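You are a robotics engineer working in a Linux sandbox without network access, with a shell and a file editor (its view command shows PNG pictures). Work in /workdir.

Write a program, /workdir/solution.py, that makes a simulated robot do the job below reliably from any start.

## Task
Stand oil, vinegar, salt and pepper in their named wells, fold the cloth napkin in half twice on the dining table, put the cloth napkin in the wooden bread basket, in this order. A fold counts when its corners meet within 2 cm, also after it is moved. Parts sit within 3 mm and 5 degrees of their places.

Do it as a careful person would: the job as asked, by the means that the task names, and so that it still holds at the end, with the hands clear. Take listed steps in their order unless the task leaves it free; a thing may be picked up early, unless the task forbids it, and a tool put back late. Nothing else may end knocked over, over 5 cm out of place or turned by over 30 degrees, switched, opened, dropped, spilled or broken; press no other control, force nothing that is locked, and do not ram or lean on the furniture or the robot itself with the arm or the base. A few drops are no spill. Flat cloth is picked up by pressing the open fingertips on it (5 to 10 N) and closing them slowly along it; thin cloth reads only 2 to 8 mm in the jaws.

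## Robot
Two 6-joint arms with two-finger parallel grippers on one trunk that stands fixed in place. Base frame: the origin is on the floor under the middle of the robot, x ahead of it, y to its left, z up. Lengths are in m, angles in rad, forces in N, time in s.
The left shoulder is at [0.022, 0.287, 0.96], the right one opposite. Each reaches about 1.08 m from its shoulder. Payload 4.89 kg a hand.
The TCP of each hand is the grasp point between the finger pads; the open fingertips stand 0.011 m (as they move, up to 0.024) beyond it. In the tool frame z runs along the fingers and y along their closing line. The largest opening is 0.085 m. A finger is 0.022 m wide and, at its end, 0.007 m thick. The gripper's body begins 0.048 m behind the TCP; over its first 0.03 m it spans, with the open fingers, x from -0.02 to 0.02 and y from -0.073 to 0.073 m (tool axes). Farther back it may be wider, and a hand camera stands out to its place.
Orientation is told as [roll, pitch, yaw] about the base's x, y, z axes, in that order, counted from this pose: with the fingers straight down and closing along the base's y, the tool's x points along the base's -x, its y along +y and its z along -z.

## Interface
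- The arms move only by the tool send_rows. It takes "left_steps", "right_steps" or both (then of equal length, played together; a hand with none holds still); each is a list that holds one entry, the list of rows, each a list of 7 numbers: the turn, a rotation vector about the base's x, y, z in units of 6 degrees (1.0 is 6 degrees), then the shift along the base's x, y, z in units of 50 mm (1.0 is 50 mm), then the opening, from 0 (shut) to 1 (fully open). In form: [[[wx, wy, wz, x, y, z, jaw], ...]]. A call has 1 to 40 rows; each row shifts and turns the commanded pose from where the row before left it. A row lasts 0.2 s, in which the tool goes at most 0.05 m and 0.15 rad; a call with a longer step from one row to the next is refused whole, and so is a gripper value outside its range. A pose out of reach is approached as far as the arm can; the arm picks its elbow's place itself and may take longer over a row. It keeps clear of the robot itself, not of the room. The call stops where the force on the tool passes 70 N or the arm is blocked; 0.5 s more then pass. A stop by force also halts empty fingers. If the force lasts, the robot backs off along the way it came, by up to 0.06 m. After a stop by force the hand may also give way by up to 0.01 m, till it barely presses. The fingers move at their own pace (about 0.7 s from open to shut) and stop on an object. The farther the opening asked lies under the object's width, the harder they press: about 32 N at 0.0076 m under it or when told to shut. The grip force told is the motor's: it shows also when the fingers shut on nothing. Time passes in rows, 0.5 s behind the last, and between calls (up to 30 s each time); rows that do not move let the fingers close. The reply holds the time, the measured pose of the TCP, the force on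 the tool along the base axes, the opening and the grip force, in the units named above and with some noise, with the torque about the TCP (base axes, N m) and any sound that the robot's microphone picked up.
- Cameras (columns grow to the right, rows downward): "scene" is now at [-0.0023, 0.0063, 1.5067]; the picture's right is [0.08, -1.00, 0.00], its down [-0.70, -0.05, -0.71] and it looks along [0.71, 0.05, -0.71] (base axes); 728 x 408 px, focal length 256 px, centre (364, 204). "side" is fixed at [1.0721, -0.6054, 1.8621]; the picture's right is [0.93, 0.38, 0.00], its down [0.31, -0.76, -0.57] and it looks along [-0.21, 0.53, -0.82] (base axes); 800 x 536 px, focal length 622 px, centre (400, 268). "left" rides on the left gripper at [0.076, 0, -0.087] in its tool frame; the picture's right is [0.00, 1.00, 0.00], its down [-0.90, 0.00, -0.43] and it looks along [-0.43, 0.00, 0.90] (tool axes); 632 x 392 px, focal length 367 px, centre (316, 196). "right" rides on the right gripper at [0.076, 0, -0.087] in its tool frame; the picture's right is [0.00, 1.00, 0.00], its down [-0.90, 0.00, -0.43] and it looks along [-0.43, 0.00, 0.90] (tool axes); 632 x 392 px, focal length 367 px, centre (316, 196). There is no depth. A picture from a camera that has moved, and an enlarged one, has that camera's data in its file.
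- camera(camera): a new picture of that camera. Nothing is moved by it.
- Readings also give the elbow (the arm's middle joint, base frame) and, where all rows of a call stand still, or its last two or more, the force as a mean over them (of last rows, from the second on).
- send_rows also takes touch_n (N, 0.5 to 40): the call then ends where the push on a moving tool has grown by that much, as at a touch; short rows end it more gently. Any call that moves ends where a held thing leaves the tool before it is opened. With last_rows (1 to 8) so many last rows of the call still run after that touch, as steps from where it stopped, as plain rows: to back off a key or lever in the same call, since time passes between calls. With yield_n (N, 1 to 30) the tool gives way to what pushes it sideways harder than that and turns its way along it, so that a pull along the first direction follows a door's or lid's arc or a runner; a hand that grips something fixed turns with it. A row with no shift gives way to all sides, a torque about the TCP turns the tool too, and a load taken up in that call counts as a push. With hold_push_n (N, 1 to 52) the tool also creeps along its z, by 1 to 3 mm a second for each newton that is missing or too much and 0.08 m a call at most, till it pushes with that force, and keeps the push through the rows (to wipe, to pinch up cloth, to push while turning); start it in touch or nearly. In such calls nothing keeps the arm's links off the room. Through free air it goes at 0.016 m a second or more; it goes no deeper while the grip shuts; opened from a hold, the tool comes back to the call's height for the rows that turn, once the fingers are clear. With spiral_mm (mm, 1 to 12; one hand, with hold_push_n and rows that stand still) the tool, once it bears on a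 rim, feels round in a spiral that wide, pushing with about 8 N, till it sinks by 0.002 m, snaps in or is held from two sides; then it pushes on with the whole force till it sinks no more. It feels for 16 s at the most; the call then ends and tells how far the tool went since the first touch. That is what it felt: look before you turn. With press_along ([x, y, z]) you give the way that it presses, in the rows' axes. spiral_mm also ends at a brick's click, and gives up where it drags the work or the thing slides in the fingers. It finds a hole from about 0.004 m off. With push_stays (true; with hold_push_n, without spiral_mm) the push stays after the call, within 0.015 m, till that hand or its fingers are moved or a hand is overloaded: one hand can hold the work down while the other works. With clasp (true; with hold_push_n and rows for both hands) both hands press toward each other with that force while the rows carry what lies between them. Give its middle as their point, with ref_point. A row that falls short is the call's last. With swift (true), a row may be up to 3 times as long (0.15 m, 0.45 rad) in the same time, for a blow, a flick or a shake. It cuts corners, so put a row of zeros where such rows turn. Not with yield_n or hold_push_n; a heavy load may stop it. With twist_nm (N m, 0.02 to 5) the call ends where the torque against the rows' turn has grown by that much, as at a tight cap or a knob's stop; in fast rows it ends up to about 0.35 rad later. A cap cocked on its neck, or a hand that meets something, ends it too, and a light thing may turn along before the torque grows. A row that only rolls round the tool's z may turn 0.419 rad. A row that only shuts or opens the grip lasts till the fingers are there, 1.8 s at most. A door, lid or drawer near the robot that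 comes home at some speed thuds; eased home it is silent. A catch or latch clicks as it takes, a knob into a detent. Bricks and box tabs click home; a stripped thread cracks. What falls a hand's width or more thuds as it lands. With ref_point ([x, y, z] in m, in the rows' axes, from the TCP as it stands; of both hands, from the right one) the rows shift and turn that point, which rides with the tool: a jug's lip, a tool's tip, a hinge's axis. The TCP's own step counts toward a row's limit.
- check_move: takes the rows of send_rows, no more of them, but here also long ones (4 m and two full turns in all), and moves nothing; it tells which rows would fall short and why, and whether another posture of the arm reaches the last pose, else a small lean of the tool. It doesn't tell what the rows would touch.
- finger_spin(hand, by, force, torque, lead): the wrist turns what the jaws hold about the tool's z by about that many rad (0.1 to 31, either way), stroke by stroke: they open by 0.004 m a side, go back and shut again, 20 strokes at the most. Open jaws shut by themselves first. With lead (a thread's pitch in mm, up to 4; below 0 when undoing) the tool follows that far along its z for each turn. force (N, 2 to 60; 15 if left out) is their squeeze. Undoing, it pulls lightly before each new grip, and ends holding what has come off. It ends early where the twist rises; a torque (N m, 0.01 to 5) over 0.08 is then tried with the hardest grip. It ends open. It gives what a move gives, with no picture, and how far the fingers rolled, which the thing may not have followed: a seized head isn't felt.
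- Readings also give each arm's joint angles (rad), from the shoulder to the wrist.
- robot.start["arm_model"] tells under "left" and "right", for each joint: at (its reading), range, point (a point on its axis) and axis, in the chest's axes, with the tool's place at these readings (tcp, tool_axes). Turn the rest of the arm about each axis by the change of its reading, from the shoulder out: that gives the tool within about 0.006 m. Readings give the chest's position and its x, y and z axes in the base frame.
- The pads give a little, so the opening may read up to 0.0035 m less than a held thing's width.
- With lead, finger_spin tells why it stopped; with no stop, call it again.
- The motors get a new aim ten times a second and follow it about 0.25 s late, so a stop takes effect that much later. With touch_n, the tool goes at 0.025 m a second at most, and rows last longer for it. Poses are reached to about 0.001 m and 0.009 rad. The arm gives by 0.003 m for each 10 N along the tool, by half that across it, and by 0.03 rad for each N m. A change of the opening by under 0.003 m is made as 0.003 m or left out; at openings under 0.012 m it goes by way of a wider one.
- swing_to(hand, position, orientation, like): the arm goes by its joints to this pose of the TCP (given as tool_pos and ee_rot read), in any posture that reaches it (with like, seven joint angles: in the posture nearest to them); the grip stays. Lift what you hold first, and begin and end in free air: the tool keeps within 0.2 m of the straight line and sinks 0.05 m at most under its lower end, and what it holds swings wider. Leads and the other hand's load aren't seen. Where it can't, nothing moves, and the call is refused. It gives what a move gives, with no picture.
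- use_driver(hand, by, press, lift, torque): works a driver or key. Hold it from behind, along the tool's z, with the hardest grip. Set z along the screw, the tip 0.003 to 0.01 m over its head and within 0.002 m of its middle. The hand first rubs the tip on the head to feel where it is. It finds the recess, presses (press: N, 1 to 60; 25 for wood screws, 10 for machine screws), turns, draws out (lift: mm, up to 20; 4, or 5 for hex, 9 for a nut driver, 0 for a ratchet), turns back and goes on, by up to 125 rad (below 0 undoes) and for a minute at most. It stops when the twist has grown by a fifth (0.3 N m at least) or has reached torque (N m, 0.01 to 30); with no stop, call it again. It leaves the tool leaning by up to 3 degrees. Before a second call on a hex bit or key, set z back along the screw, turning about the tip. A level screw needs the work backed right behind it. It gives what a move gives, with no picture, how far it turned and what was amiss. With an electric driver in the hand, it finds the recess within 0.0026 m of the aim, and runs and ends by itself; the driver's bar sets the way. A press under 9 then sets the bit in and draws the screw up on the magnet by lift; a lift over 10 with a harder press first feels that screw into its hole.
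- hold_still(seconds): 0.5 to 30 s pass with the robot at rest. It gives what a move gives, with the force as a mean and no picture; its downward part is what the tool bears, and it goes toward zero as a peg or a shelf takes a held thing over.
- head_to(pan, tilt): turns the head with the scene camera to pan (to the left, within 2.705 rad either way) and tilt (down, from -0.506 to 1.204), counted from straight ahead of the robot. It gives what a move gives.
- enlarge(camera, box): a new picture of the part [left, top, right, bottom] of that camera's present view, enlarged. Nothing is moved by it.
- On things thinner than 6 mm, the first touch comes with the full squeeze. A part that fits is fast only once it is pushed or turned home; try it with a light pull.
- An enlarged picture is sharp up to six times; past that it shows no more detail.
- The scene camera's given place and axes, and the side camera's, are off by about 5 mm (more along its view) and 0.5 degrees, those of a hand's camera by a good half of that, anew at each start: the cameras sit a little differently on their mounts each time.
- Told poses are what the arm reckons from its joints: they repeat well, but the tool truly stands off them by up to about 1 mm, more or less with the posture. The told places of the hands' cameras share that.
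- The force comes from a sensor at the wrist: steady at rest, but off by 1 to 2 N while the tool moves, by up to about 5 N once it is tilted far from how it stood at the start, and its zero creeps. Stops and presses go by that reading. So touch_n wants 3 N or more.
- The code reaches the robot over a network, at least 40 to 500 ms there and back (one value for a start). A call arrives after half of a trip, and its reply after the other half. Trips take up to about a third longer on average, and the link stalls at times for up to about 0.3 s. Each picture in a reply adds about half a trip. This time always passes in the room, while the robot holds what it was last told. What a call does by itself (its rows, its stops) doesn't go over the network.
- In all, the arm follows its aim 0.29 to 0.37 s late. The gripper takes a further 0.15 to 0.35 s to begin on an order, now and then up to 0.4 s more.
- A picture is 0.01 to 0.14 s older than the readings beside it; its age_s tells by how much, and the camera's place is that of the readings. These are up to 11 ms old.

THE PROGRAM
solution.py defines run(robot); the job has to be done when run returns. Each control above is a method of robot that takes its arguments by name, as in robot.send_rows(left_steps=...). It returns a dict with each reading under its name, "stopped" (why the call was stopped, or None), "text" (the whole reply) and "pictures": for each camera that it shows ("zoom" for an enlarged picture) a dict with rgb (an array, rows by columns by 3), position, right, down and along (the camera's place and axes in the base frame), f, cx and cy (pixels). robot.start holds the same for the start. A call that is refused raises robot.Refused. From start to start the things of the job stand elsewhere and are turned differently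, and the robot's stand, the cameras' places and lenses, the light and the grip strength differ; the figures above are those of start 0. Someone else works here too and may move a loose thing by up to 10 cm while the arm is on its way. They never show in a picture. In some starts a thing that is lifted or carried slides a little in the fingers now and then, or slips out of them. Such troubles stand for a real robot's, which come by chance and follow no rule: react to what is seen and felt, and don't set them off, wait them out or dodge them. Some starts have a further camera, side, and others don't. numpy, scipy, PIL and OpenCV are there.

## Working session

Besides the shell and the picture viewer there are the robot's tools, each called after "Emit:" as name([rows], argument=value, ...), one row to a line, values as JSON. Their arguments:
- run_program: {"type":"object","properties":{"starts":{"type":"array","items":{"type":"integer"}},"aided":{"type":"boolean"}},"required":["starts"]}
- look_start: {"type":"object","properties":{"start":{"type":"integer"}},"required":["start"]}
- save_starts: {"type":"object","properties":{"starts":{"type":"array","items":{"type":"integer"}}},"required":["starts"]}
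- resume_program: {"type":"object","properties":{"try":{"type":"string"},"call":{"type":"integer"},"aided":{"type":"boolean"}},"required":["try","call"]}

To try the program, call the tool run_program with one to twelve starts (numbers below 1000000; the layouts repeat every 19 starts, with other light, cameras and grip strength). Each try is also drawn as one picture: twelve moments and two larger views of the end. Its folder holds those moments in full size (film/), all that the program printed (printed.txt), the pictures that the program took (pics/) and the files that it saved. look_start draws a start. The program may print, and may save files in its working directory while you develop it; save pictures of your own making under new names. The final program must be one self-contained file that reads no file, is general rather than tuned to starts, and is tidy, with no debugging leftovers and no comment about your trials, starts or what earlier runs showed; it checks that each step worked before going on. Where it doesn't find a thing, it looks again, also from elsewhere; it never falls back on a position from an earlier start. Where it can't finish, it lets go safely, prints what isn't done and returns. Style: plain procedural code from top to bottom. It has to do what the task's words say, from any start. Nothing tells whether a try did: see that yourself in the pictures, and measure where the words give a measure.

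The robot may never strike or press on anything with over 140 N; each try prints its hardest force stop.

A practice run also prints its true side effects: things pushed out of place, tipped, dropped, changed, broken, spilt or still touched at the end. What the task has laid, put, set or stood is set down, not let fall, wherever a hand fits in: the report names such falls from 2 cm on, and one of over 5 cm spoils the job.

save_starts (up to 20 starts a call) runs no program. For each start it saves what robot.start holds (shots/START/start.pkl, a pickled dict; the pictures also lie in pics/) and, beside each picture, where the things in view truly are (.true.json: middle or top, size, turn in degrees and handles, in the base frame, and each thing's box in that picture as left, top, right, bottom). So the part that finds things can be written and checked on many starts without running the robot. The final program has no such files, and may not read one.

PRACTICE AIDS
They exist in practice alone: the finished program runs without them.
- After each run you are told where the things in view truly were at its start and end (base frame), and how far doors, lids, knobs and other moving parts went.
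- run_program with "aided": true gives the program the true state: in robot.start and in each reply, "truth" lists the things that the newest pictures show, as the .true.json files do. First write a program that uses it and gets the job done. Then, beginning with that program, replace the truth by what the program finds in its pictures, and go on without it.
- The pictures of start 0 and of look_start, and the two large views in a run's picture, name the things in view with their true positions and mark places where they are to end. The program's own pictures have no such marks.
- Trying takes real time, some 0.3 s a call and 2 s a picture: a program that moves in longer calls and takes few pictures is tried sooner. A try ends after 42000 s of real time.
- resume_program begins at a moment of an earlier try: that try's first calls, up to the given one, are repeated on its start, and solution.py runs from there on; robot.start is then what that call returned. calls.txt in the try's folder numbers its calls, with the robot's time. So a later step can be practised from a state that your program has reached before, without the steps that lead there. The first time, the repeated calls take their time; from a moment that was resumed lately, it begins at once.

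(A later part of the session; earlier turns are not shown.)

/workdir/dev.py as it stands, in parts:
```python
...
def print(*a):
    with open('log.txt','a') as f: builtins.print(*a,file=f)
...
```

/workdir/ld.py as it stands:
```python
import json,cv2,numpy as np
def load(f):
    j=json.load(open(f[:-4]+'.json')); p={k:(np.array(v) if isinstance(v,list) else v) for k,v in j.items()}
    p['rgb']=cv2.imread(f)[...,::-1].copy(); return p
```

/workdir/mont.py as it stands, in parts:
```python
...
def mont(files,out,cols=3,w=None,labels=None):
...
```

```bash
cd /workdir && cat mont.py && R=runs/010_start22/pics && python mont.py my/a.png 2 632 $R/002_right.png $R/005_right.png $R/008_right.png $R/011_right.png $R/013_right.png $R/016_right.png && cat $R/005_right.json; cat runs/010_start22/solution.py | head -70
```

```text
import sys,cv2,numpy as np
def mont(files,out,cols=3,w=None,labels=None):
    ims=[cv2.imread(f) if isinstance(f,str) else f for f in files]
    w=w or ims[0].shape[1]
    h=int(ims[0].shape[0]*w/ims[0].shape[1])
    ims=[cv2.resize(i,(w,h),interpolation=cv2.INTER_AREA) for i in ims]
    for k,i in enumerate(ims):
        l=labels[k] if labels else (files[k][-28:] if isinstance(files[k],str) else str(k))
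        cv2.putText(i,l,(3,14),0,0.45,(0,0,0),3);cv2.putText(i,l,(3,14),0,0.45,(0,255,255),1)
    while len(ims)%cols: ims.append(np.zeros_like(ims[0]))
    cv2.imwrite(out,np.vstack([np.hstack(ims[i:i+cols]) for i in range(0,len(ims),cols)]))
if __name__=='__main__':
    mont(sys.argv[4:],sys.argv[1],int(sys.argv[2]),int(sys.argv[3]))
{"position": [0.6634, -0.2404, 1.0474], "right": [0.0016, 1.0, -0.0006], "down": [0.9025, -0.0013, 0.4307], "along": [0.4307, -0.0013, -0.9025], "f": 367.0, "cx": 316.0, "cy": 196.0, "age_s": 0.019}import sys; sys.path.insert(0,'/workdir')
from dev import *
# offset mm, basket mode, close mode, w2, w3
PAR={6:(0,'-','A',60,40),25:(1.5,'drag','A',65,40),44:(2.5,'push','A',55,45),16:(0,'-','B',60,40),20:(3.5,'-','A',60,45),21:(1,'-','B',65,45),
     22:(0,'-','A',65,45),23:(0,'-','A',60,36),24:(2,'-','B',55,36),26:(0,'-','A',65,36)}
B={'oil cruet':(.764,-.204),'vinegar cruet':(.764,-.276),'salt cellar':(.692,-.204),'pepper pot':(.692,-.276)}
def st(tag,h='right'):
    r=S['r']; print(' ',tag,r['t'],pos(h),r[h+'_ee_rot'],r[h+'_force'],r[h+'_grip_width'],r[h+'_grasp_force'],r['stopped'],r.get('sound',''))
def bottles(off):
    h='right'
    go(right=((0.72,-0.25,1.1),ori(),1),left=((0.72,0.2,1.12),ori(),1)); cam('right'); cam('left')
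    for p,yaw in [((0.74,-0.24,0.96),0),((0.73,-0.24,0.93),1.3),((0.73,-0.24,0.93),-1.3),((0.87,-0.24,1.0),0),((0.87,-0.24,0.97),0.8)]:
        go(right=(p,ori(yaw),1)); cam(h); st('view')
    for n,(wx,wy) in B.items():
        cam(h); o=thing(n) or [t for t in S['robot'].start['truth'] if t['name']==n][0]
        c=np.array(o['centre']); H=o['size'][2]; gz=max(H-0.04,0.052); R=ori(np.pi/4)
        go(right=((c[0],c[1],0.91),R,0.75)); cam(h); o=thing(n); print(n,c,o['centre'],o['tilt']); c=np.array(o['centre'])
        go(right=((c[0],c[1],0.90),R,0.7)); go(step=0.025,right=((c[0],c[1],0.766+gz),R,0.7))
        jaws([h],0); st('grip'); cam(h)
        go(step=0.03,right=((c[0],c[1],0.876+gz),R,0)); st('up')
        go(step=0.03,right=((wx+off*0.8,wy+off*0.6,0.876+gz),R,0))
        go(step=0.03,right=((wx+off*0.8,wy+off*0.6,0.797+gz),R,0)); st('over'); cam(h); print('  ',thing(n))
        if S['r']['right_grip_width']<0.03: jaws([h],0.7); go(right=(pos(h)+UP*0.1,R,1)); cam(h); continue
        go(step=0.005,touch_n=4,right=((wx+off*0.8,wy+off*0.6,0.763+gz),R,0)); st('down')
        if pos(h)[2]>0.772+gz:
            play({h:[(pos(h),rot(h),0)]*5},hold_push_n=8,spiral_mm=5); st('spiral'); print(S['r']['text'][-500:])
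            if pos(h)[2]>0.769+gz: go(step=0.005,touch_n=4,right=((*pos(h)[:2],0.763+gz),R,0)); st('down')
        jaws([h],0.62); go(step=0.03,right=((*pos(h)[:2],0.93),R,None)); cam(h); print('  ',thing(n),thing('cruet stand'))
    go(right=((0.74,-0.24,1.0),ori(),1)); cam(h)
@guard
def run(robot):
    init(robot); V=startno(); print(PAR[V]); off,bm,mode,w2,w3=PAR[V]; w2/=1000; w3/=1000
    try: bottles(off/1000)
    except Exception as e:
        import traceback; print('  stopped EXC',traceback.format_exc())
    w1=0.038; ins=0.03; tilt=0.5; tilt3=0.25
    go(right=((0.7,-0.3,1.05),ori(-0.8),1),left=((0.74,0.06,1.08),ori(),1)); cam('left'); c=corners()
    go(left=((0.76,0.37,1.05),ori(),1)); cam('left'); bk=thing('wooden bread basket','yaw')
    NR,FR,FL,NL=c
    u=unit(FR+FL-NR-NL); v=np.array([-u[1],u[0],0]); yaw=np.arctan2(u[1],u[0])
    Z=lambda: zoom('side' if 'side' in robot.start['pictures'] else 'scene',(0.78,0.12,0.79),0.22)
    Bc=np.array(bk.get('centre',bk.get('top'))); Bc[2]=0.754; by=(np.radians(bk['yaw'])+np.pi/4)%(np.pi/2)-np.pi/4
    d=np.array([-np.sin(by),np.cos(by),0]); Rb=ori(by)
    if bm=='push':
        go(left=(Bc+d*0.08+UP*0.1,Rb,0)); go(left=(Bc+d*0.08+UP*0.04,Rb,0)); go(step=0.01,left=(Bc+d*0.125+UP*0.04,Rb,0)); st('push','left')
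        go(left=(Bc+d*0.1+UP*0.2,Rb,1)); cam('left'); bk=thing('wooden bread basket','yaw'); print(bk); Bc[:2]=bk.get('centre',bk.get('top'))[:2]
        go(left=((0.74,0.06,1.08),ori(),1)); cam('left'); NR,FR,FL,NL=corners(); rep('pushed')
    R={'right':ori(yaw-np.pi/2),'left':ori(yaw+np.pi/2)}; H=list(R)
    g={'right':(NR+FR)/2+v*ins,'left':(NL+FL)/2-v*ins}
    go(**{h:([g[h][0]-0.03,g[h][1],0.97],R[h],w1/0.085) for h in g})
    if bm=='drag':
        go(**{h:(g[h]+UP*0.03,R[h],None) for h in g})
        play({h:[(pos(h),R[h],w1/0.085)]*5+[(pos(h)-v*0.004*k,R[h],w1/0.085) for k in range(1,5)] for h in g},hold_push_n=7)
        Z(); rep('dragged'); print(thing('wooden bread basket','yaw')); g={h:g[h]-v*0.016 for h in g}
    pinch3({h:(g[h],R[h]) for h in g},w1,mode if V%2 else '-')
    if V%19 in(6,16): Z(); rep('pinched'); print(thing('wooden bread basket','yaw'))
    l=0.15-w1/2
    go(step=0.02,**{h:(pos(h)+UP*(l+0.02),R[h],0) for h in H})
    if V%19 in(6,16): Z(); rep('hang1'); print(thing('wooden bread basket','yaw'))
    lay(R,-u,{h:g[h]-u*0.12 for h in H},[(0.18,l+0.022,0.3),(0.0,0.01,0.55)])
    release(H,-u,0.025)
    go(right=((0.6,-0.1,1.0),R['right'],1),left=((0.7,0.2,1.0),R['left'],1))
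    go(right=((0.6,-0.35,1.05),ori(),1),left=((0.7,0.05,1.0),ori(),1))
    mid=np.array([0.77,0.045,0.75]); pic=top('1',mid); rep('fold1')
    def box(pic):
        P=outline(pic,mid); s=P@u; t=P@v
        sm=(s.max()+s.min())/2; tm=(t.max()+t.min())/2
        a=abs(s-sm)<0.04; b=abs(t-tm)<0.04
        return np.median(s[b&(s<sm)]),np.median(s[b&(s>sm)]),np.median(t[a&(t<tm)]),np.median(t[a&(t>tm)])
    c=corners(); v=unit((c[2]+c[3]-c[0]-c[1])*[1,1,0]); u=np.array([v[1],-v[0],0]); yaw=np.arctan2(u[1],u[0])
```

View /workdir/my/a.png

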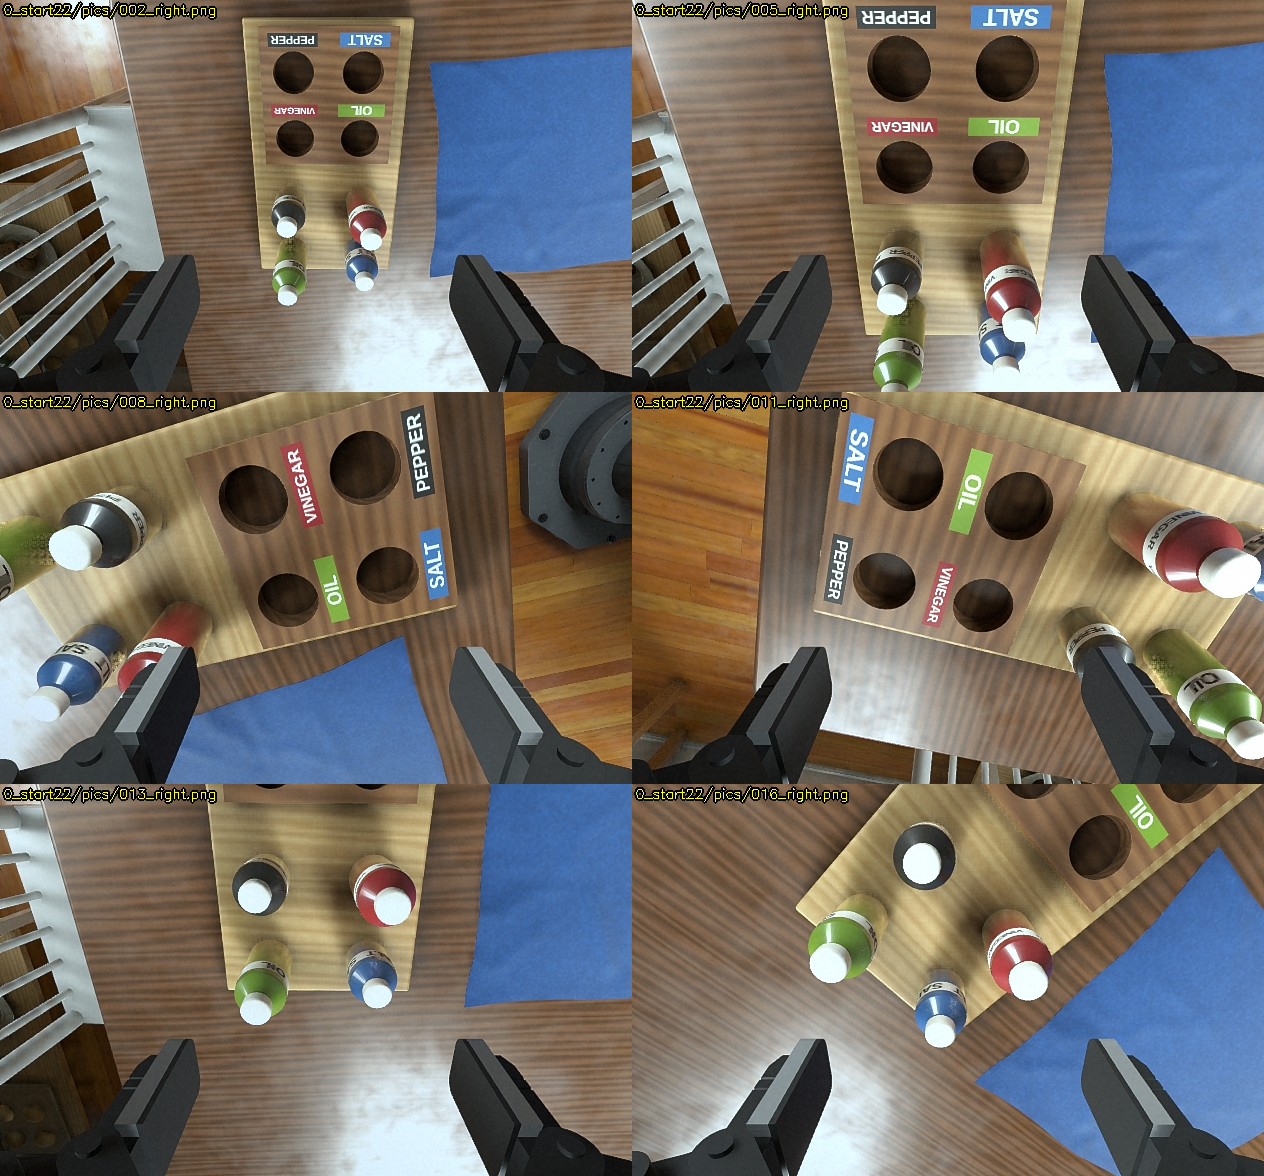

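View /workdir/start0/pics/000_scene.png

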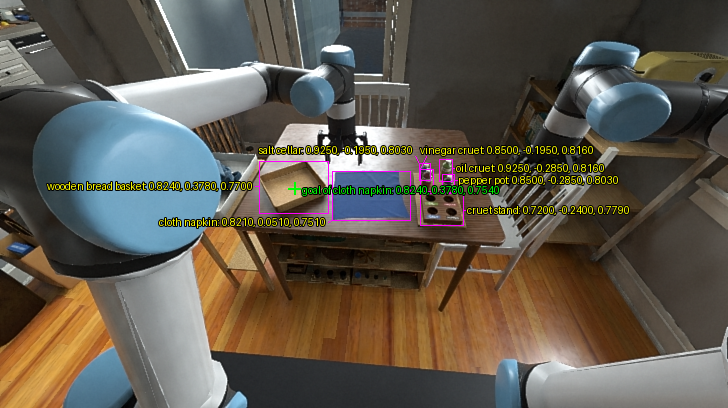

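```bash
cd /workdir && cat > vis.py <<'E'
import cv2
import numpy as np
from scipy.optimize import least_squares
from scipy.spatial.transform import Rotation
UP = np.array([0.0, 0.0, 1.0])
WELL_RADIUS=0.021
def ring(n):
    a=np.arange(n)*2*np.pi/n
    return np.stack([np.cos(a),np.sin(a),0*a],-1)
def view_of(pic,mount=np.zeros(6)):
    axes=np.array([pic['right'],pic['down'],pic['along']],float).T
    axes=Rotation.from_matrix(axes).as_matrix()
    return dict(rgb=np.ascontiguousarray(pic['rgb']).astype('f4'),f=pic['f'],centre=np.array([pic['cx'],pic['cy']])-0.5,
        told=(np.array(pic['position'],float),axes),mount=mount)
def placing(view,mount=None):
    mount=view['mount'] if mount is None else mount
    p,A=view['told']
    return p+A@mount[:3],A@Rotation.from_rotvec(mount[3:]).as_matrix()
def project(view,P,mount=None):
    p,A=placing(view,mount); q=(P-p)@A
    return view['centre']+view['f']*q[...,:2]/np.maximum(q[...,2:],1e-3)
def on_plane(view,uv,z):
    p,A=placing(view); d=np.concatenate([(uv-view['centre'])/view['f'],np.ones_like(uv[...,:1])],-1)@A.T
    return p+d*(z-p[2])/d[...,2:]
def sample(view,P):
    uv=project(view,P).astype('f4')
    return cv2.remap(view['rgb'],uv[...,0],uv[...,1],cv2.INTER_LINEAR,borderValue=(np.nan,)*3)
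def grid(c,half,res=0.001):
    g=np.arange(-half,half,res)
    return np.stack(np.broadcast_arrays(c[0]+g[:,None],c[1]+g[None,:],c[2]),-1)
def dark_discs(view,c,half):
    P=grid(c,half,0.0015); g=cv2.GaussianBlur(np.log(sample(view,P).mean(-1)+10),(0,0),0.8)
    sh=lambda d: np.roll(g,tuple(-np.round(d[:2]/0.0015).astype(int)),(0,1))
    steps=np.array([sh(d*(WELL_RADIUS+0.0025))-sh(d*(WELL_RADIUS-0.003)) for d in ring(24)])
    score=np.sort(np.nan_to_num(steps,nan=-1),0)[4]
    peak=(score==cv2.dilate(score,np.ones((21,21))))&(score>0.08)
    return P[peak],score[peak]
def fit_rim(view,c,radius,sign,span=0.004):
    dirs=ring(72)
    for span in(span,0.002):
        r=radius+np.arange(-span,span,0.0001)
        g=sample(view,c+dirs[:,None]*r[None,:,None]).mean(-1)
        slope=np.nan_to_num(sign*np.gradient(cv2.GaussianBlur(g,(0,0),sigmaX=4,sigmaY=0.01),axis=1))
        k=slope.argmax(1); good=(k>0)&(k<len(r)-1)&(slope.max(1)>0.3*np.median(slope.max(1)))
        if good.sum()<24: return None
        pts=c[:2]+dirs[good,:2]*r[k[good],None]
        fit=least_squares(lambda x:(np.linalg.norm(pts-x[:2],axis=1)-x[2])*1000,[*c[:2],radius],loss='cauchy',f_scale=0.3)
        c=np.array([*fit.x[:2],c[2]]); radius=fit.x[2]
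    return c,radius,(abs(fit.fun)<0.5).sum()/72,np.median(abs(fit.fun))
E
cat > t_wells.py <<'E'
from vis import *
from ld import load
import glob
np.set_printoptions(precision=4,suppress=True,linewidth=200)
for s in [6,16,20,21,22,23,24,25,26,44]:
    fs=sorted(glob.glob(f'runs/010_start{s}/pics/*_right.png'))[1:5]
    for f in fs:
        v=view_of(load(f)); P,sc=dark_discs(v,(0.8,-0.25,0.79),0.25)
        o=np.argsort(-sc)[:6]
        out=[]
        for i in o:
            r=fit_rim(v,P[i],WELL_RADIUS,1)
            out.append(f"({P[i][0]:.3f},{P[i][1]:.3f}) {sc[i]:.2f}"+(f" r{r[1]*1000:.1f} q{r[2]:.2f} e{r[3]:.2f}" if r else ' -'))
        print(s,f[-13:-10],' | '.join(out))
E
python t_wells.py; grep -h -B3 -A3 "left the tool" runs/010_*/log.txt | cut -c1-250
```

```text
6 002 (0.693,-0.207) 0.87 r20.8 q0.97 e0.11 | (0.762,-0.278) 0.84 r20.8 q1.00 e0.09 | (0.762,-0.207) 0.82 r20.9 q0.97 e0.10 | (0.693,-0.279) 0.81 r20.8 q0.96 e0.11 | (0.937,-0.195) 0.15 r22.1 q0.43 e0.46 | (0.906,-0.285) 0.10 r18.5 q0.51 e0.37
6 006 (0.763,-0.278) 0.85 r21.0 q1.00 e0.09 | (0.693,-0.207) 0.84 r21.0 q0.96 e0.03 | (0.693,-0.276) 0.81 r21.0 q1.00 e0.09 | (0.762,-0.207) 0.78 r21.0 q1.00 e0.08 | (0.864,-0.291) 0.20 r21.3 q0.62 e0.18 | (0.837,-0.209) 0.13 r20.5 q0.39 e0.68
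6 008 (0.763,-0.278) 0.78 r21.1 q1.00 e0.04 | (0.696,-0.278) 0.69 r21.0 q1.00 e0.06 | (0.763,-0.204) 0.68 r21.0 q1.00 e0.09 | (0.694,-0.204) 0.58 r21.0 q0.99 e0.08 | (0.945,-0.185) 0.20 r22.0 q0.54 e0.11 | (0.843,-0.213) 0.15 r22.5 q0.39 e0.68
6 011 (0.760,-0.204) 0.99 r21.0 q1.00 e0.09 | (0.691,-0.204) 0.78 r21.0 q1.00 e0.01 | (0.760,-0.278) 0.70 r21.0 q1.00 e0.09 | (0.691,-0.278) 0.69 r21.0 q1.00 e0.08 | (0.876,-0.197) 0.20 r19.0 q0.32 e0.46 | (0.967,-0.308) 0.13 r21.2 q0.42 e0.41
16 002 (0.694,-0.278) 0.83 r21.0 q0.89 e0.17 | (0.694,-0.207) 0.79 r21.0 q0.90 e0.11 | (0.763,-0.278) 0.76 r21.1 q0.92 e0.13 | (0.763,-0.207) 0.75 r21.1 q0.94 e0.14 | (0.913,-0.269) 0.12 r20.3 q0.29 e0.69
16 006 (0.763,-0.276) 0.78 r21.2 q1.00 e0.09 | (0.693,-0.275) 0.77 r21.1 q0.97 e0.09 | (0.694,-0.206) 0.68 r21.1 q0.94 e0.05 | (0.763,-0.206) 0.61 r21.1 q0.99 e0.10 | (0.867,-0.291) 0.20 r21.8 q0.53 e0.19
16 008 (0.691,-0.276) 0.73 r21.1 q0.96 e0.09 | (0.760,-0.276) 0.61 r21.2 q0.93 e0.09 | (0.691,-0.204) 0.43 r21.1 q0.94 e0.09 | (0.760,-0.203) 0.41 r21.2 q0.94 e0.10
16 011 (0.694,-0.279) 1.06 r21.2 q1.00 e0.08 | (0.762,-0.278) 0.98 r21.1 q1.00 e0.09 | (0.693,-0.206) 0.83 r21.2 q1.00 e0.04 | (0.762,-0.206) 0.82 r21.1 q0.97 e0.07 | (0.879,-0.198) 0.16 r20.5 q0.25 e0.67 | (0.843,-0.275) 0.15 r20.6 q0.36 e0.59
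20 002 (0.760,-0.207) 0.87 r21.0 q1.00 e0.15 | (0.690,-0.207) 0.86 r21.1 q0.99 e0.07 | (0.760,-0.279) 0.80 r21.0 q0.97 e0.11 | (0.690,-0.278) 0.77 r21.0 q0.96 e0.13 | (0.937,-0.195) 0.13 r22.5 q0.35 e0.63 | (0.951,-0.282) 0.10 r19.7 q0.25 e0.89
20 005 (0.760,-0.206) 0.85 r21.1 q1.00 e0.08 | (0.690,-0.206) 0.82 r21.1 q1.00 e0.08 | (0.760,-0.278) 0.82 r21.2 q0.99 e0.09 | (0.690,-0.278) 0.73 r21.2 q1.00 e0.09 | (0.861,-0.293) 0.19 r21.8 q0.58 e0.13 | (0.922,-0.285) 0.13 r19.0 q0.29 e0.59
20 008 (0.763,-0.279) 0.74 r21.3 q1.00 e0.09 | (0.694,-0.279) 0.72 r21.2 q0.99 e0.06 | (0.763,-0.206) 0.65 r21.2 q1.00 e0.09 | (0.694,-0.206) 0.59 r21.2 q1.00 e0.10 | (0.948,-0.186) 0.15 r22.3 q0.57 e0.14 | (0.844,-0.215) 0.11 r22.1 q0.40 e0.56
20 011 (0.760,-0.201) 0.82 r21.2 q1.00 e0.06 | (0.690,-0.201) 0.76 r21.3 q0.99 e0.08 | (0.760,-0.275) 0.64 r21.2 q1.00 e0.09 | (0.690,-0.276) 0.61 r21.3 q1.00 e0.09 | (0.876,-0.192) 0.26 r19.8 q0.26 e0.68 | (0.961,-0.303) 0.12 r21.1 q0.40 e0.55
21 002 (0.762,-0.273) 0.93 r21.2 q0.99 e0.12 | (0.690,-0.273) 0.90 r21.2 q0.96 e0.10 | (0.760,-0.201) 0.88 r21.3 q0.99 e0.12 | (0.690,-0.201) 0.87 r21.3 q0.93 e0.11 | (0.940,-0.191) 0.12 r22.4 q0.56 e0.33 | (0.913,-0.276) 0.11 r21.4 q0.38 e0.74
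21 005 (0.762,-0.275) 0.87 r21.5 q1.00 e0.09 | (0.762,-0.201) 0.86 r21.5 q1.00 e0.08 | (0.690,-0.273) 0.86 r21.5 q1.00 e0.08 | (0.690,-0.201) 0.84 r21.6 q1.00 e0.09 | (0.864,-0.284) 0.18 r21.7 q0.54 e0.17 | (0.837,-0.198) 0.14 r21.8 q0.44 e0.50
21 008 (0.760,-0.278) 0.77 r21.6 q1.00 e0.09 | (0.690,-0.278) 0.72 r21.7 q0.97 e0.08 | (0.762,-0.203) 0.70 r21.6 q1.00 e0.09 | (0.690,-0.203) 0.63 r21.7 q0.99 e0.09 | (0.948,-0.183) 0.17 r22.6 q0.58 e0.17 | (0.843,-0.213) 0.11 r23.3 q0.32 e0.79
21 011 (0.763,-0.200) 0.92 r21.6 q1.00 e0.02 | (0.693,-0.200) 0.80 r21.6 q0.99 e0.05 | (0.765,-0.275) 0.80 r21.5 q1.00 e0.09 | (0.693,-0.276) 0.61 r21.5 q1.00 e0.09 | (0.885,-0.192) 0.28 r19.5 q0.33 e0.50 | (0.979,-0.311) 0.17 r25.1 q0.56 e0.18
22 002 (0.763,-0.201) 0.94 r21.0 q1.00 e0.13 | (0.693,-0.201) 0.94 r21.0 q0.99 e0.12 | (0.763,-0.273) 0.91 r21.0 q0.97 e0.14 | (0.693,-0.273) 0.87 r21.0 q0.96 e0.15 | (0.939,-0.191) 0.17 r21.4 q0.47 e0.25 | (0.844,-0.281) 0.11 r20.2 q0.28 e0.84
22 005 (0.693,-0.272) 0.86 r21.1 q1.00 e0.09 | (0.763,-0.201) 0.85 r21.1 q1.00 e0.10 | (0.763,-0.273) 0.83 r21.1 q1.00 e0.09 | (0.693,-0.201) 0.78 r21.1 q0.99 e0.06 | (0.864,-0.287) 0.25 r21.8 q0.57 e0.17 | (0.837,-0.206) 0.14 r21.2 q0.33 e0.72
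22 008 (0.760,-0.275) 0.77 r21.1 q1.00 e0.09 | (0.760,-0.204) 0.70 r21.1 q1.00 e0.09 | (0.691,-0.276) 0.67 r21.1 q1.00 e0.05 | (0.691,-0.203) 0.61 r21.1 q1.00 e0.06 | (0.940,-0.185) 0.21 r22.0 q0.56 e0.11 | (0.838,-0.212) 0.13 r21.6 q0.53 e0.47
22 011 (0.765,-0.203) 0.99 r21.1 q1.00 e0.08 | (0.697,-0.203) 0.80 r21.1 q1.00 e0.08 | (0.766,-0.276) 0.74 r21.1 q1.00 e0.07 | (0.696,-0.275) 0.62 r21.1 q1.00 e0.07 | (0.882,-0.197) 0.25 r19.2 q0.32 e0.45 | (0.969,-0.306) 0.14 r21.6 q0.33 e0.63
23 002 (0.763,-0.200) 0.73 r21.3 q1.00 e0.13 | (0.693,-0.201) 0.67 r21.3 q0.93 e0.09 | (0.763,-0.273) 0.64 r21.3 q1.00 e0.11 | (0.694,-0.273) 0.58 r21.2 q0.99 e0.10 | (0.943,-0.189) 0.23 r21.8 q0.46 e0.36 | (0.846,-0.281) 0.13 r22.5 q0.46 e0.47
23 005 (0.765,-0.200) 0.75 r21.6 q1.00 e0.09 | (0.694,-0.200) 0.66 r21.6 q0.99 e0.07 | (0.763,-0.273) 0.61 r21.6 q1.00 e0.10 | (0.693,-0.273) 0.57 r21.6 q1.00 e0.09 | (0.871,-0.288) 0.29 r22.4 q0.57 e0.27 | (0.930,-0.281) 0.15 r19.9 q0.40 e0.44
23 008 (0.760,-0.200) 0.64 r21.7 q1.00 e0.05 | (0.762,-0.273) 0.61 r21.7 q1.00 e0.08 | (0.690,-0.200) 0.56 r21.7 q1.00 e0.09 | (0.690,-0.275) 0.54 r21.7 q1.00 e0.08 | (0.843,-0.206) 0.14 r21.6 q0.49 e0.42 | (0.948,-0.179) 0.14 r22.6 q0.56 e0.12
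23 011 (0.766,-0.203) 0.67 r21.7 q1.00 e0.09 | (0.697,-0.204) 0.55 r21.7 q1.00 e0.06 | (0.768,-0.278) 0.48 r21.7 q1.00 e0.06 | (0.694,-0.278) 0.38 r21.7 q0.99 e0.07 | (0.886,-0.198) 0.32 r21.0 q0.32 e0.53 | (0.867,-0.297) 0.22 r20.2 q0.39 e0.43
24 002 (0.693,-0.276) 0.87 r21.0 q1.00 e0.09 | (0.693,-0.204) 0.82 r21.0 q0.93 e0.10 | (0.763,-0.204) 0.80 r21.0 q0.97 e0.08 | (0.763,-0.276) 0.79 r21.0 q0.99 e0.10 | (0.940,-0.194) 0.12 r21.2 q0.44 e0.40 | (0.955,-0.279) 0.11 r20.5 q0.33 e0.61
24 006 (0.693,-0.276) 0.79 r21.3 q0.99 e0.01 | (0.763,-0.204) 0.76 r21.3 q0.99 e0.08 | (0.765,-0.278) 0.76 r21.2 q1.00 e0.08 | (0.693,-0.204) 0.76 r21.3 q0.96 e0.09 | (0.868,-0.293) 0.21 r22.0 q0.58 e0.20 | (0.841,-0.209) 0.12 r21.7 q0.35 e0.78
24 008 (0.765,-0.275) 0.73 r21.3 q1.00 e0.02 | (0.694,-0.276) 0.73 r21.4 q1.00 e0.08 | (0.765,-0.201) 0.61 r21.3 q1.00 e0.02 | (0.694,-0.201) 0.50 r21.4 q0.99 e0.08 | (0.951,-0.180) 0.18 r22.3 q0.57 e0.12 | (0.846,-0.209) 0.14 r22.2 q0.38 e0.64
24 011 (0.762,-0.204) 0.87 r21.3 q1.00 e0.09 | (0.690,-0.204) 0.72 r21.3 q0.99 e0.07 | (0.762,-0.278) 0.71 r21.3 q1.00 e0.09 | (0.691,-0.278) 0.61 r21.3 q1.00 e0.09 | (0.879,-0.198) 0.25 r25.4 q0.57 e0.11 | (0.975,-0.312) 0.17 r21.9 q0.42 e0.34
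25 002 (0.691,-0.279) 0.68 r20.6 q0.99 e0.10 | (0.762,-0.281) 0.66 r20.6 q0.99 e0.11 | (0.762,-0.209) 0.65 r20.6 q0.94 e0.10 | (0.693,-0.209) 0.65 r20.6 q0.90 e0.08 | (0.913,-0.282) 0.09 r21.8 q0.31 e0.82 | (0.853,-0.233) 0.08 r20.8 q0.29 e0.78
25 006 (0.693,-0.210) 0.76 r20.8 q0.92 e0.06 | (0.762,-0.281) 0.76 r20.8 q1.00 e0.07 | (0.691,-0.279) 0.71 r20.8 q0.99 e0.09 | (0.760,-0.210) 0.62 r20.8 q0.99 e0.05 | (0.862,-0.294) 0.12 r22.0 q0.49 e0.29 | (0.696,-0.300) 0.08 r23.1 q0.31 e0.70
25 008 (0.696,-0.279) 0.70 r20.9 q0.96 e0.06 | (0.765,-0.278) 0.63 r20.9 q0.96 e0.08 | (0.765,-0.206) 0.47 r20.9 q1.00 e0.03 | (0.696,-0.207) 0.44 r20.9 q0.94 e0.09 | (0.852,-0.231) 0.11 r23.1 q0.47 e0.49 | (0.948,-0.185) 0.09 r21.9 q0.56 e0.12
25 011 (0.756,-0.206) 0.73 r20.8 q1.00 e0.01 | (0.687,-0.206) 0.69 r20.9 q1.00 e0.01 | (0.759,-0.279) 0.67 r20.8 q1.00 e0.09 | (0.690,-0.278) 0.62 r20.9 q1.00 e0.09 | (0.873,-0.197) 0.20 r18.5 q0.32 e0.52 | (0.838,-0.275) 0.12 r20.1 q0.43 e0.56
26 002 (0.763,-0.275) 0.76 r21.1 q0.96 e0.12 | (0.694,-0.203) 0.75 r21.1 q0.92 e0.12 | (0.693,-0.275) 0.70 r21.1 q0.97 e0.13 | (0.763,-0.203) 0.70 r21.1 q0.96 e0.11 | (0.910,-0.272) 0.09 r20.5 q0.38 e0.73
26 005 (0.763,-0.275) 0.75 r21.4 q0.99 e0.09 | (0.693,-0.203) 0.68 r21.3 q0.97 e0.10 | (0.693,-0.273) 0.67 r21.4 q1.00 e0.09 | (0.763,-0.201) 0.62 r21.4 q0.97 e0.05 | (0.868,-0.290) 0.19 r21.9 q0.54 e0.16 | (0.930,-0.281) 0.08 r19.5 q0.32 e0.61
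26 008 (0.762,-0.275) 0.65 r21.5 q1.00 e0.10 | (0.691,-0.275) 0.63 r21.4 q0.97 e0.08 | (0.762,-0.200) 0.46 r21.5 q1.00 e0.09 | (0.693,-0.201) 0.43 r21.5 q0.97 e0.09 | (0.846,-0.230) 0.10 r19.5 q0.38 e0.58 | (0.844,-0.207) 0.09 r22.2 q0.42 e0.60
26 011 (0.763,-0.203) 0.68 r21.4 q0.97 e0.02 | (0.691,-0.203) 0.59 r21.5 q1.00 e0.07 | (0.765,-0.278) 0.58 r21.5 q1.00 e0.08 | (0.693,-0.278) 0.48 r21.5 q0.99 e0.08 | (0.883,-0.195) 0.26 r19.7 q0.33 e0.42 | (0.978,-0.311) 0.16 r21.9 q0.31 e0.66
44 002 (0.690,-0.278) 0.85 r21.1 q0.97 e0.13 | (0.690,-0.206) 0.84 r21.1 q0.96 e0.12 | (0.760,-0.206) 0.82 r21.1 q1.00 e0.13 | (0.760,-0.278) 0.79 r21.1 q0.97 e0.12 | (0.937,-0.195) 0.10 r22.0 q0.44 e0.47 | (0.912,-0.281) 0.10 r21.6 q0.49 e0.41
44 005 (0.762,-0.204) 0.79 r21.2 q1.00 e0.09 | (0.691,-0.206) 0.78 r21.2 q1.00 e0.06 | (0.690,-0.276) 0.76 r21.3 q1.00 e0.09 | (0.762,-0.278) 0.71 r21.2 q1.00 e0.08 | (0.862,-0.291) 0.26 r21.8 q0.56 e0.16 | (0.922,-0.285) 0.14 r19.5 q0.40 e0.44
44 008 (0.763,-0.276) 0.71 r21.3 q1.00 e0.09 | (0.694,-0.278) 0.70 r21.2 q0.99 e0.08 | (0.763,-0.204) 0.66 r21.2 q1.00 e0.09 | (0.694,-0.204) 0.60 r21.2 q0.99 e0.08 | (0.948,-0.185) 0.12 r22.2 q0.57 e0.14 | (0.844,-0.210) 0.10 r22.1 q0.40 e0.72
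44 011 (0.760,-0.203) 0.85 r21.3 q1.00 e0.07 | (0.762,-0.275) 0.77 r21.2 q1.00 e0.07 | (0.690,-0.203) 0.74 r21.3 q0.99 e0.08 | (0.691,-0.276) 0.71 r21.3 q1.00 e0.09 | (0.877,-0.195) 0.20 r20.4 q0.38 e0.63 | (0.961,-0.306) 0.11 r22.2 q0.42 e0.57
   {'name': 'oil cruet', 'centre': [0.769, -0.208, 0.824], 'size': [0.04, 0.04, 0.1], 'yaw': 0.0, 'tilt': 0, 'foot_top_z': [0.774, 0.874]} {'name': 'cruet stand', 'centre': [0.722, -0.236, 0.779], 'size': [0.14, 0.144, 0.026], 'yaw': -98.0, 'tilt': 0
vinegar cruet [ 0.85  -0.195  0.816] [0.85, -0.195, 0.816] 0
  grip 61.3 [ 0.8493 -0.1953  0.8257] [0.0, -0.003, 0.787] [0.2, -0.6, 0.8] 0.0391 31.7 None 
  stopped: stopped in row 4 (right hand): the held thing left the tool; the commanded pose is now the measured one
  up 63.0 [ 0.8507 -0.1952  0.9362] [0.002, 0.0, 0.787] [0.0, -0.5, 0.1] 0.0288 0.0 stopped in row 4 (right hand): the held thing left the tool; the commanded pose is now the measured one 
  over 65.9 [ 0.7653 -0.2749  0.8573] [-0.007, 0.004, 0.787] [0.0, 0.0, 1.1] 0.0 25.8 None 
   {'name': 'vinegar cruet', 'centre': [0.85, -0.193, 0.816], 'size': [0.04, 0.04, 0.1], 'yaw': -1.0, 'tilt': 0, 'foot_top_z': [0.766, 0.866]}
salt cellar [ 0.925 -0.195  0.803] [0.925, -0.195, 0.803] 0
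```

```bash
cd /workdir && cat >> vis.py <<'E'
def adjust(views,marks,guess):
    """marks: (view index, point index, pixel). Points lie on one level plane."""
    def misses(x):
        P=np.c_[x[7:].reshape(-1,2),np.full(len(guess),x[6])]
        return np.concatenate([(project(views[i],P[k],x[:6])-uv)/0.3 for i,k,uv in marks]+[x[:3]/0.003,x[3:6]/0.005])
    x0=np.r_[np.zeros(6),guess[0][2],np.array(guess)[:,:2].ravel()]
    fit=least_squares(misses,x0,x_scale=0.001,loss='soft_l1',f_scale=2); x=fit.x
    return x[:6],np.c_[x[7:].reshape(-1,2),np.full(len(guess),x[6])],np.sqrt(np.mean(fit.fun[:-6]**2))*0.3
E
cat > t_ba.py <<'E'
from vis import *
from ld import load
import glob,pickle
np.set_printoptions(precision=2,suppress=True,linewidth=200)
T=np.array([[.7625,-.204,.792],[.7625,-.276,.792],[.6925,-.204,.792],[.6925,-.276,.792]])
M={}
for s in [6,16,20,21,22,23,24,25,26,44]:
    fs=sorted(glob.glob(f'runs/010_start{s}/pics/*_right.png'))[1:5]
    views=[view_of(load(f)) for f in fs]; marks=[]
    for i,v in enumerate(views):
        P,sc=dark_discs(v,(0.8,-0.25,0.79),0.25)
        for p in P[np.argsort(-sc)[:4]]:
            r=fit_rim(v,p,WELL_RADIUS,1); k=np.linalg.norm(T-p,axis=1).argmin()
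            marks.append((i,k,project(v,r[0])))
    m,W,e=adjust(views,marks,T+[0.003,0.002,-0.002]); M[s]=(m,W)
    print(s,'mount',m*1000,'rms px %.2f'%e,'err',(W-T).mean(0)*1000,'spread',((W-T)-(W-T).mean(0))[:,:2].ravel()*1000)
    for v in views:
        v['mount']=m; rr=[fit_rim(v,w,WELL_RADIUS,1) for w in W]
        print('     ',np.mean([r[0]-w for r,w in zip(rr,W)],0)[:2]*1000,'r %.2f'%(np.mean([r[1] for r in rr])*1000),end='')
    print()
pickle.dump(M,open('my/mounts.pkl','wb'))
E
python t_ba.py
```

```text
6 mount [ 0.67 -0.68 -0.28 -1.54  3.84  0.56] rms px 0.04 err [-0.84 -0.17 -1.32] spread [-0.1   0.12  0.12  0.12 -0.12 -0.12  0.1  -0.12]
      [ 0.   -0.02] r 20.82      [-0.01  0.03] r 20.94      [-0.01  0.01] r 20.96      [ 0.01 -0.01] r 20.95
16 mount [-2.64 -0.95 -0.44  2.96  7.43 -0.61] rms px 0.09 err [-0.8  -0.89 -1.06] spread [-0.12  0.07  0.1   0.14 -0.07 -0.12  0.09 -0.09]
      [ 0.04 -0.09] r 20.97      [-0.05  0.12] r 21.03      [ 0.01 -0.01] r 21.01      [ 0.   -0.02] r 21.03
20 mount [ 1.19  1.33  0.89 -1.69  1.56 13.25] rms px 0.19 err [-0.36  0.51 -1.05] spread [ 0.62 -0.21 -0.25 -0.58  0.24  0.57 -0.61  0.22]
      [-0.04  0.07] r 20.99      [ 0.09 -0.28] r 21.09      [-0.11  0.09] r 21.15      [0.05 0.11] r 21.15
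21 mount [-0.18  2.45  1.11 -2.4  -4.96 -1.81] rms px 0.07 err [-0.15  0.7   5.3 ] spread [ 0.02 -0.15 -0.15  0.02  0.15 -0.02 -0.02  0.14]
      [0.03 0.01] r 20.85      [-0.05 -0.02] r 20.94      [0.03 0.02] r 20.96      [ 0.01 -0.  ] r 20.91
22 mount [-2.54 -0.43 -0.25 -0.67 -1.49 -0.07] rms px 0.05 err [ 0.18 -0.08 -1.59] spread [ 0.14 -0.01 -0.01 -0.14  0.04  0.13 -0.16  0.02]
      [-0.   -0.01] r 20.99      [ 0.01 -0.01] r 21.05      [-0.01  0.  ] r 21.07      [-0.01  0.01] r 21.05
23 mount [-2.55 -0.21 -0.18 -2.33 -2.13  0.31] rms px 0.04 err [-0.49 -0.18  6.2 ] spread [-0.07  0.04 -0.    0.07  0.01 -0.09  0.07 -0.02]
      [-0.01  0.02] r 20.83      [ 0.02 -0.02] r 20.93      [-0.    0.01] r 20.96      [-0.    0.02] r 20.94
24 mount [ 2.44 -0.83 -0.38 -1.75 -2.5  -1.41] rms px 0.06 err [-0.41  1.07  2.64] spread [-0.04  0.05  0.01  0.06 -0.01 -0.09  0.05 -0.02]
      [0.01 0.03] r 20.75      [-0. -0.] r 20.90      [0.02 0.01] r 20.93      [-0.01  0.01] r 20.89
25 mount [ 4.04 -0.01 -0.25  1.11 -1.22  0.3 ] rms px 0.07 err [-1.27 -0.32 -2.18] spread [ 0.11  0.14  0.1  -0.1  -0.08  0.08 -0.13 -0.13]
      [-0.01  0.04] r 20.62      [ 0.04 -0.05] r 20.84      [-0.03  0.  ] r 20.91      [-0.01  0.04] r 20.88
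26 mount [-1.38  1.41  0.28  5.44  1.7  -2.18] rms px 0.08 err [-0.44  0.67  3.75] spread [-0.31  0.    0.    0.33  0.02 -0.34  0.29  0.01]
      [ 0.06 -0.04] r 20.77      [-0.07  0.09] r 20.88      [ 0.04 -0.04] r 20.90      [-0.01 -0.02] r 20.90
44 mount [ 0.93  0.08  0.09 -5.04  3.59 -3.7 ] rms px 0.11 err [-0.59  0.55  1.06] spread [-0.16 -0.03 -0.01  0.18  0.01 -0.18  0.17  0.03]
      [-0.01 -0.08] r 20.95      [-0.01  0.18] r 21.02      [ 0.05 -0.06] r 20.98      [-0.03 -0.07] r 21.02
```

```bash
cd /workdir && cat > t_v.py <<'E'
from vis import *
from ld import load
from mont import mont
import glob,pickle,re
M=pickle.load(open('my/mounts.pkl','rb'))
B=[(.925,-.285,.866),(.85,-.195,.866),(.925,-.195,.841),(.85,-.285,.841)]
ims=[];lab=[]
for s in [22,23,16]:
    fs=sorted(glob.glob(f'runs/010_start{s}/pics/*_right.png'))
    for k,b in enumerate(B):
        for f in (fs[5],fs[8+5*k]):
            v=view_of(load(f),M[s][0]); im=np.nan_to_num(sample(v,grid(b,0.035,0.0003)))[::-1,::-1,::-1].astype('u1').copy()
            cv2.circle(im,(116,116),35,(255,0,255),1)
            ims.append(im); lab.append(f'{s} {f[-13:-10]}')
mont(ims,'my/a.png',6,210,lab)
E
python t_v.py
```

```text
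(no output)
```

View /workdir/my/a.png

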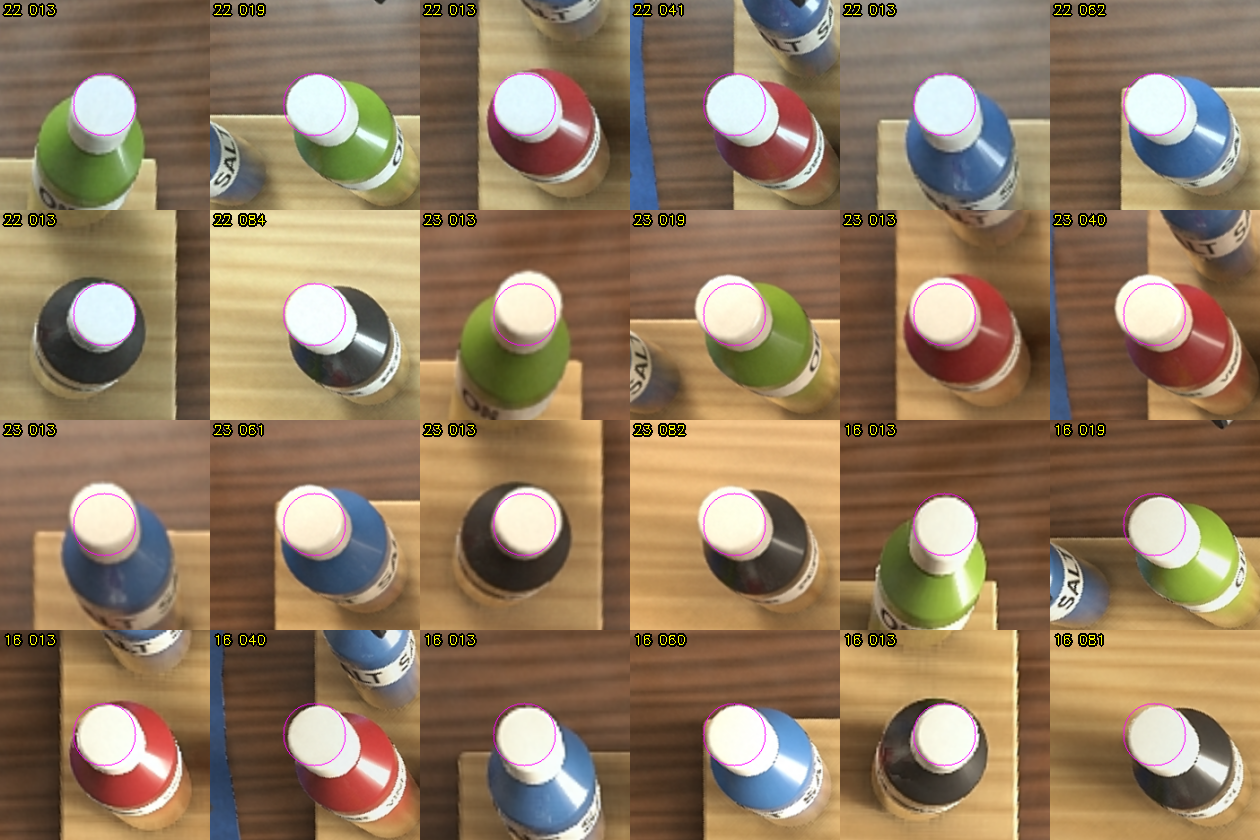

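```bash
cd /workdir && R=runs/010_start22/pics && python mont.py my/a.png 3 420 $R/019_right.png $R/024_right.png $R/029_right.png $R/062_right.png $R/068_right.png $R/073_right.png $R/080_right.png $R/089_right.png $R/103_right.png $R/003_left.png $R/106_left.png $R/108_left.png
```

```text
(no output)
```

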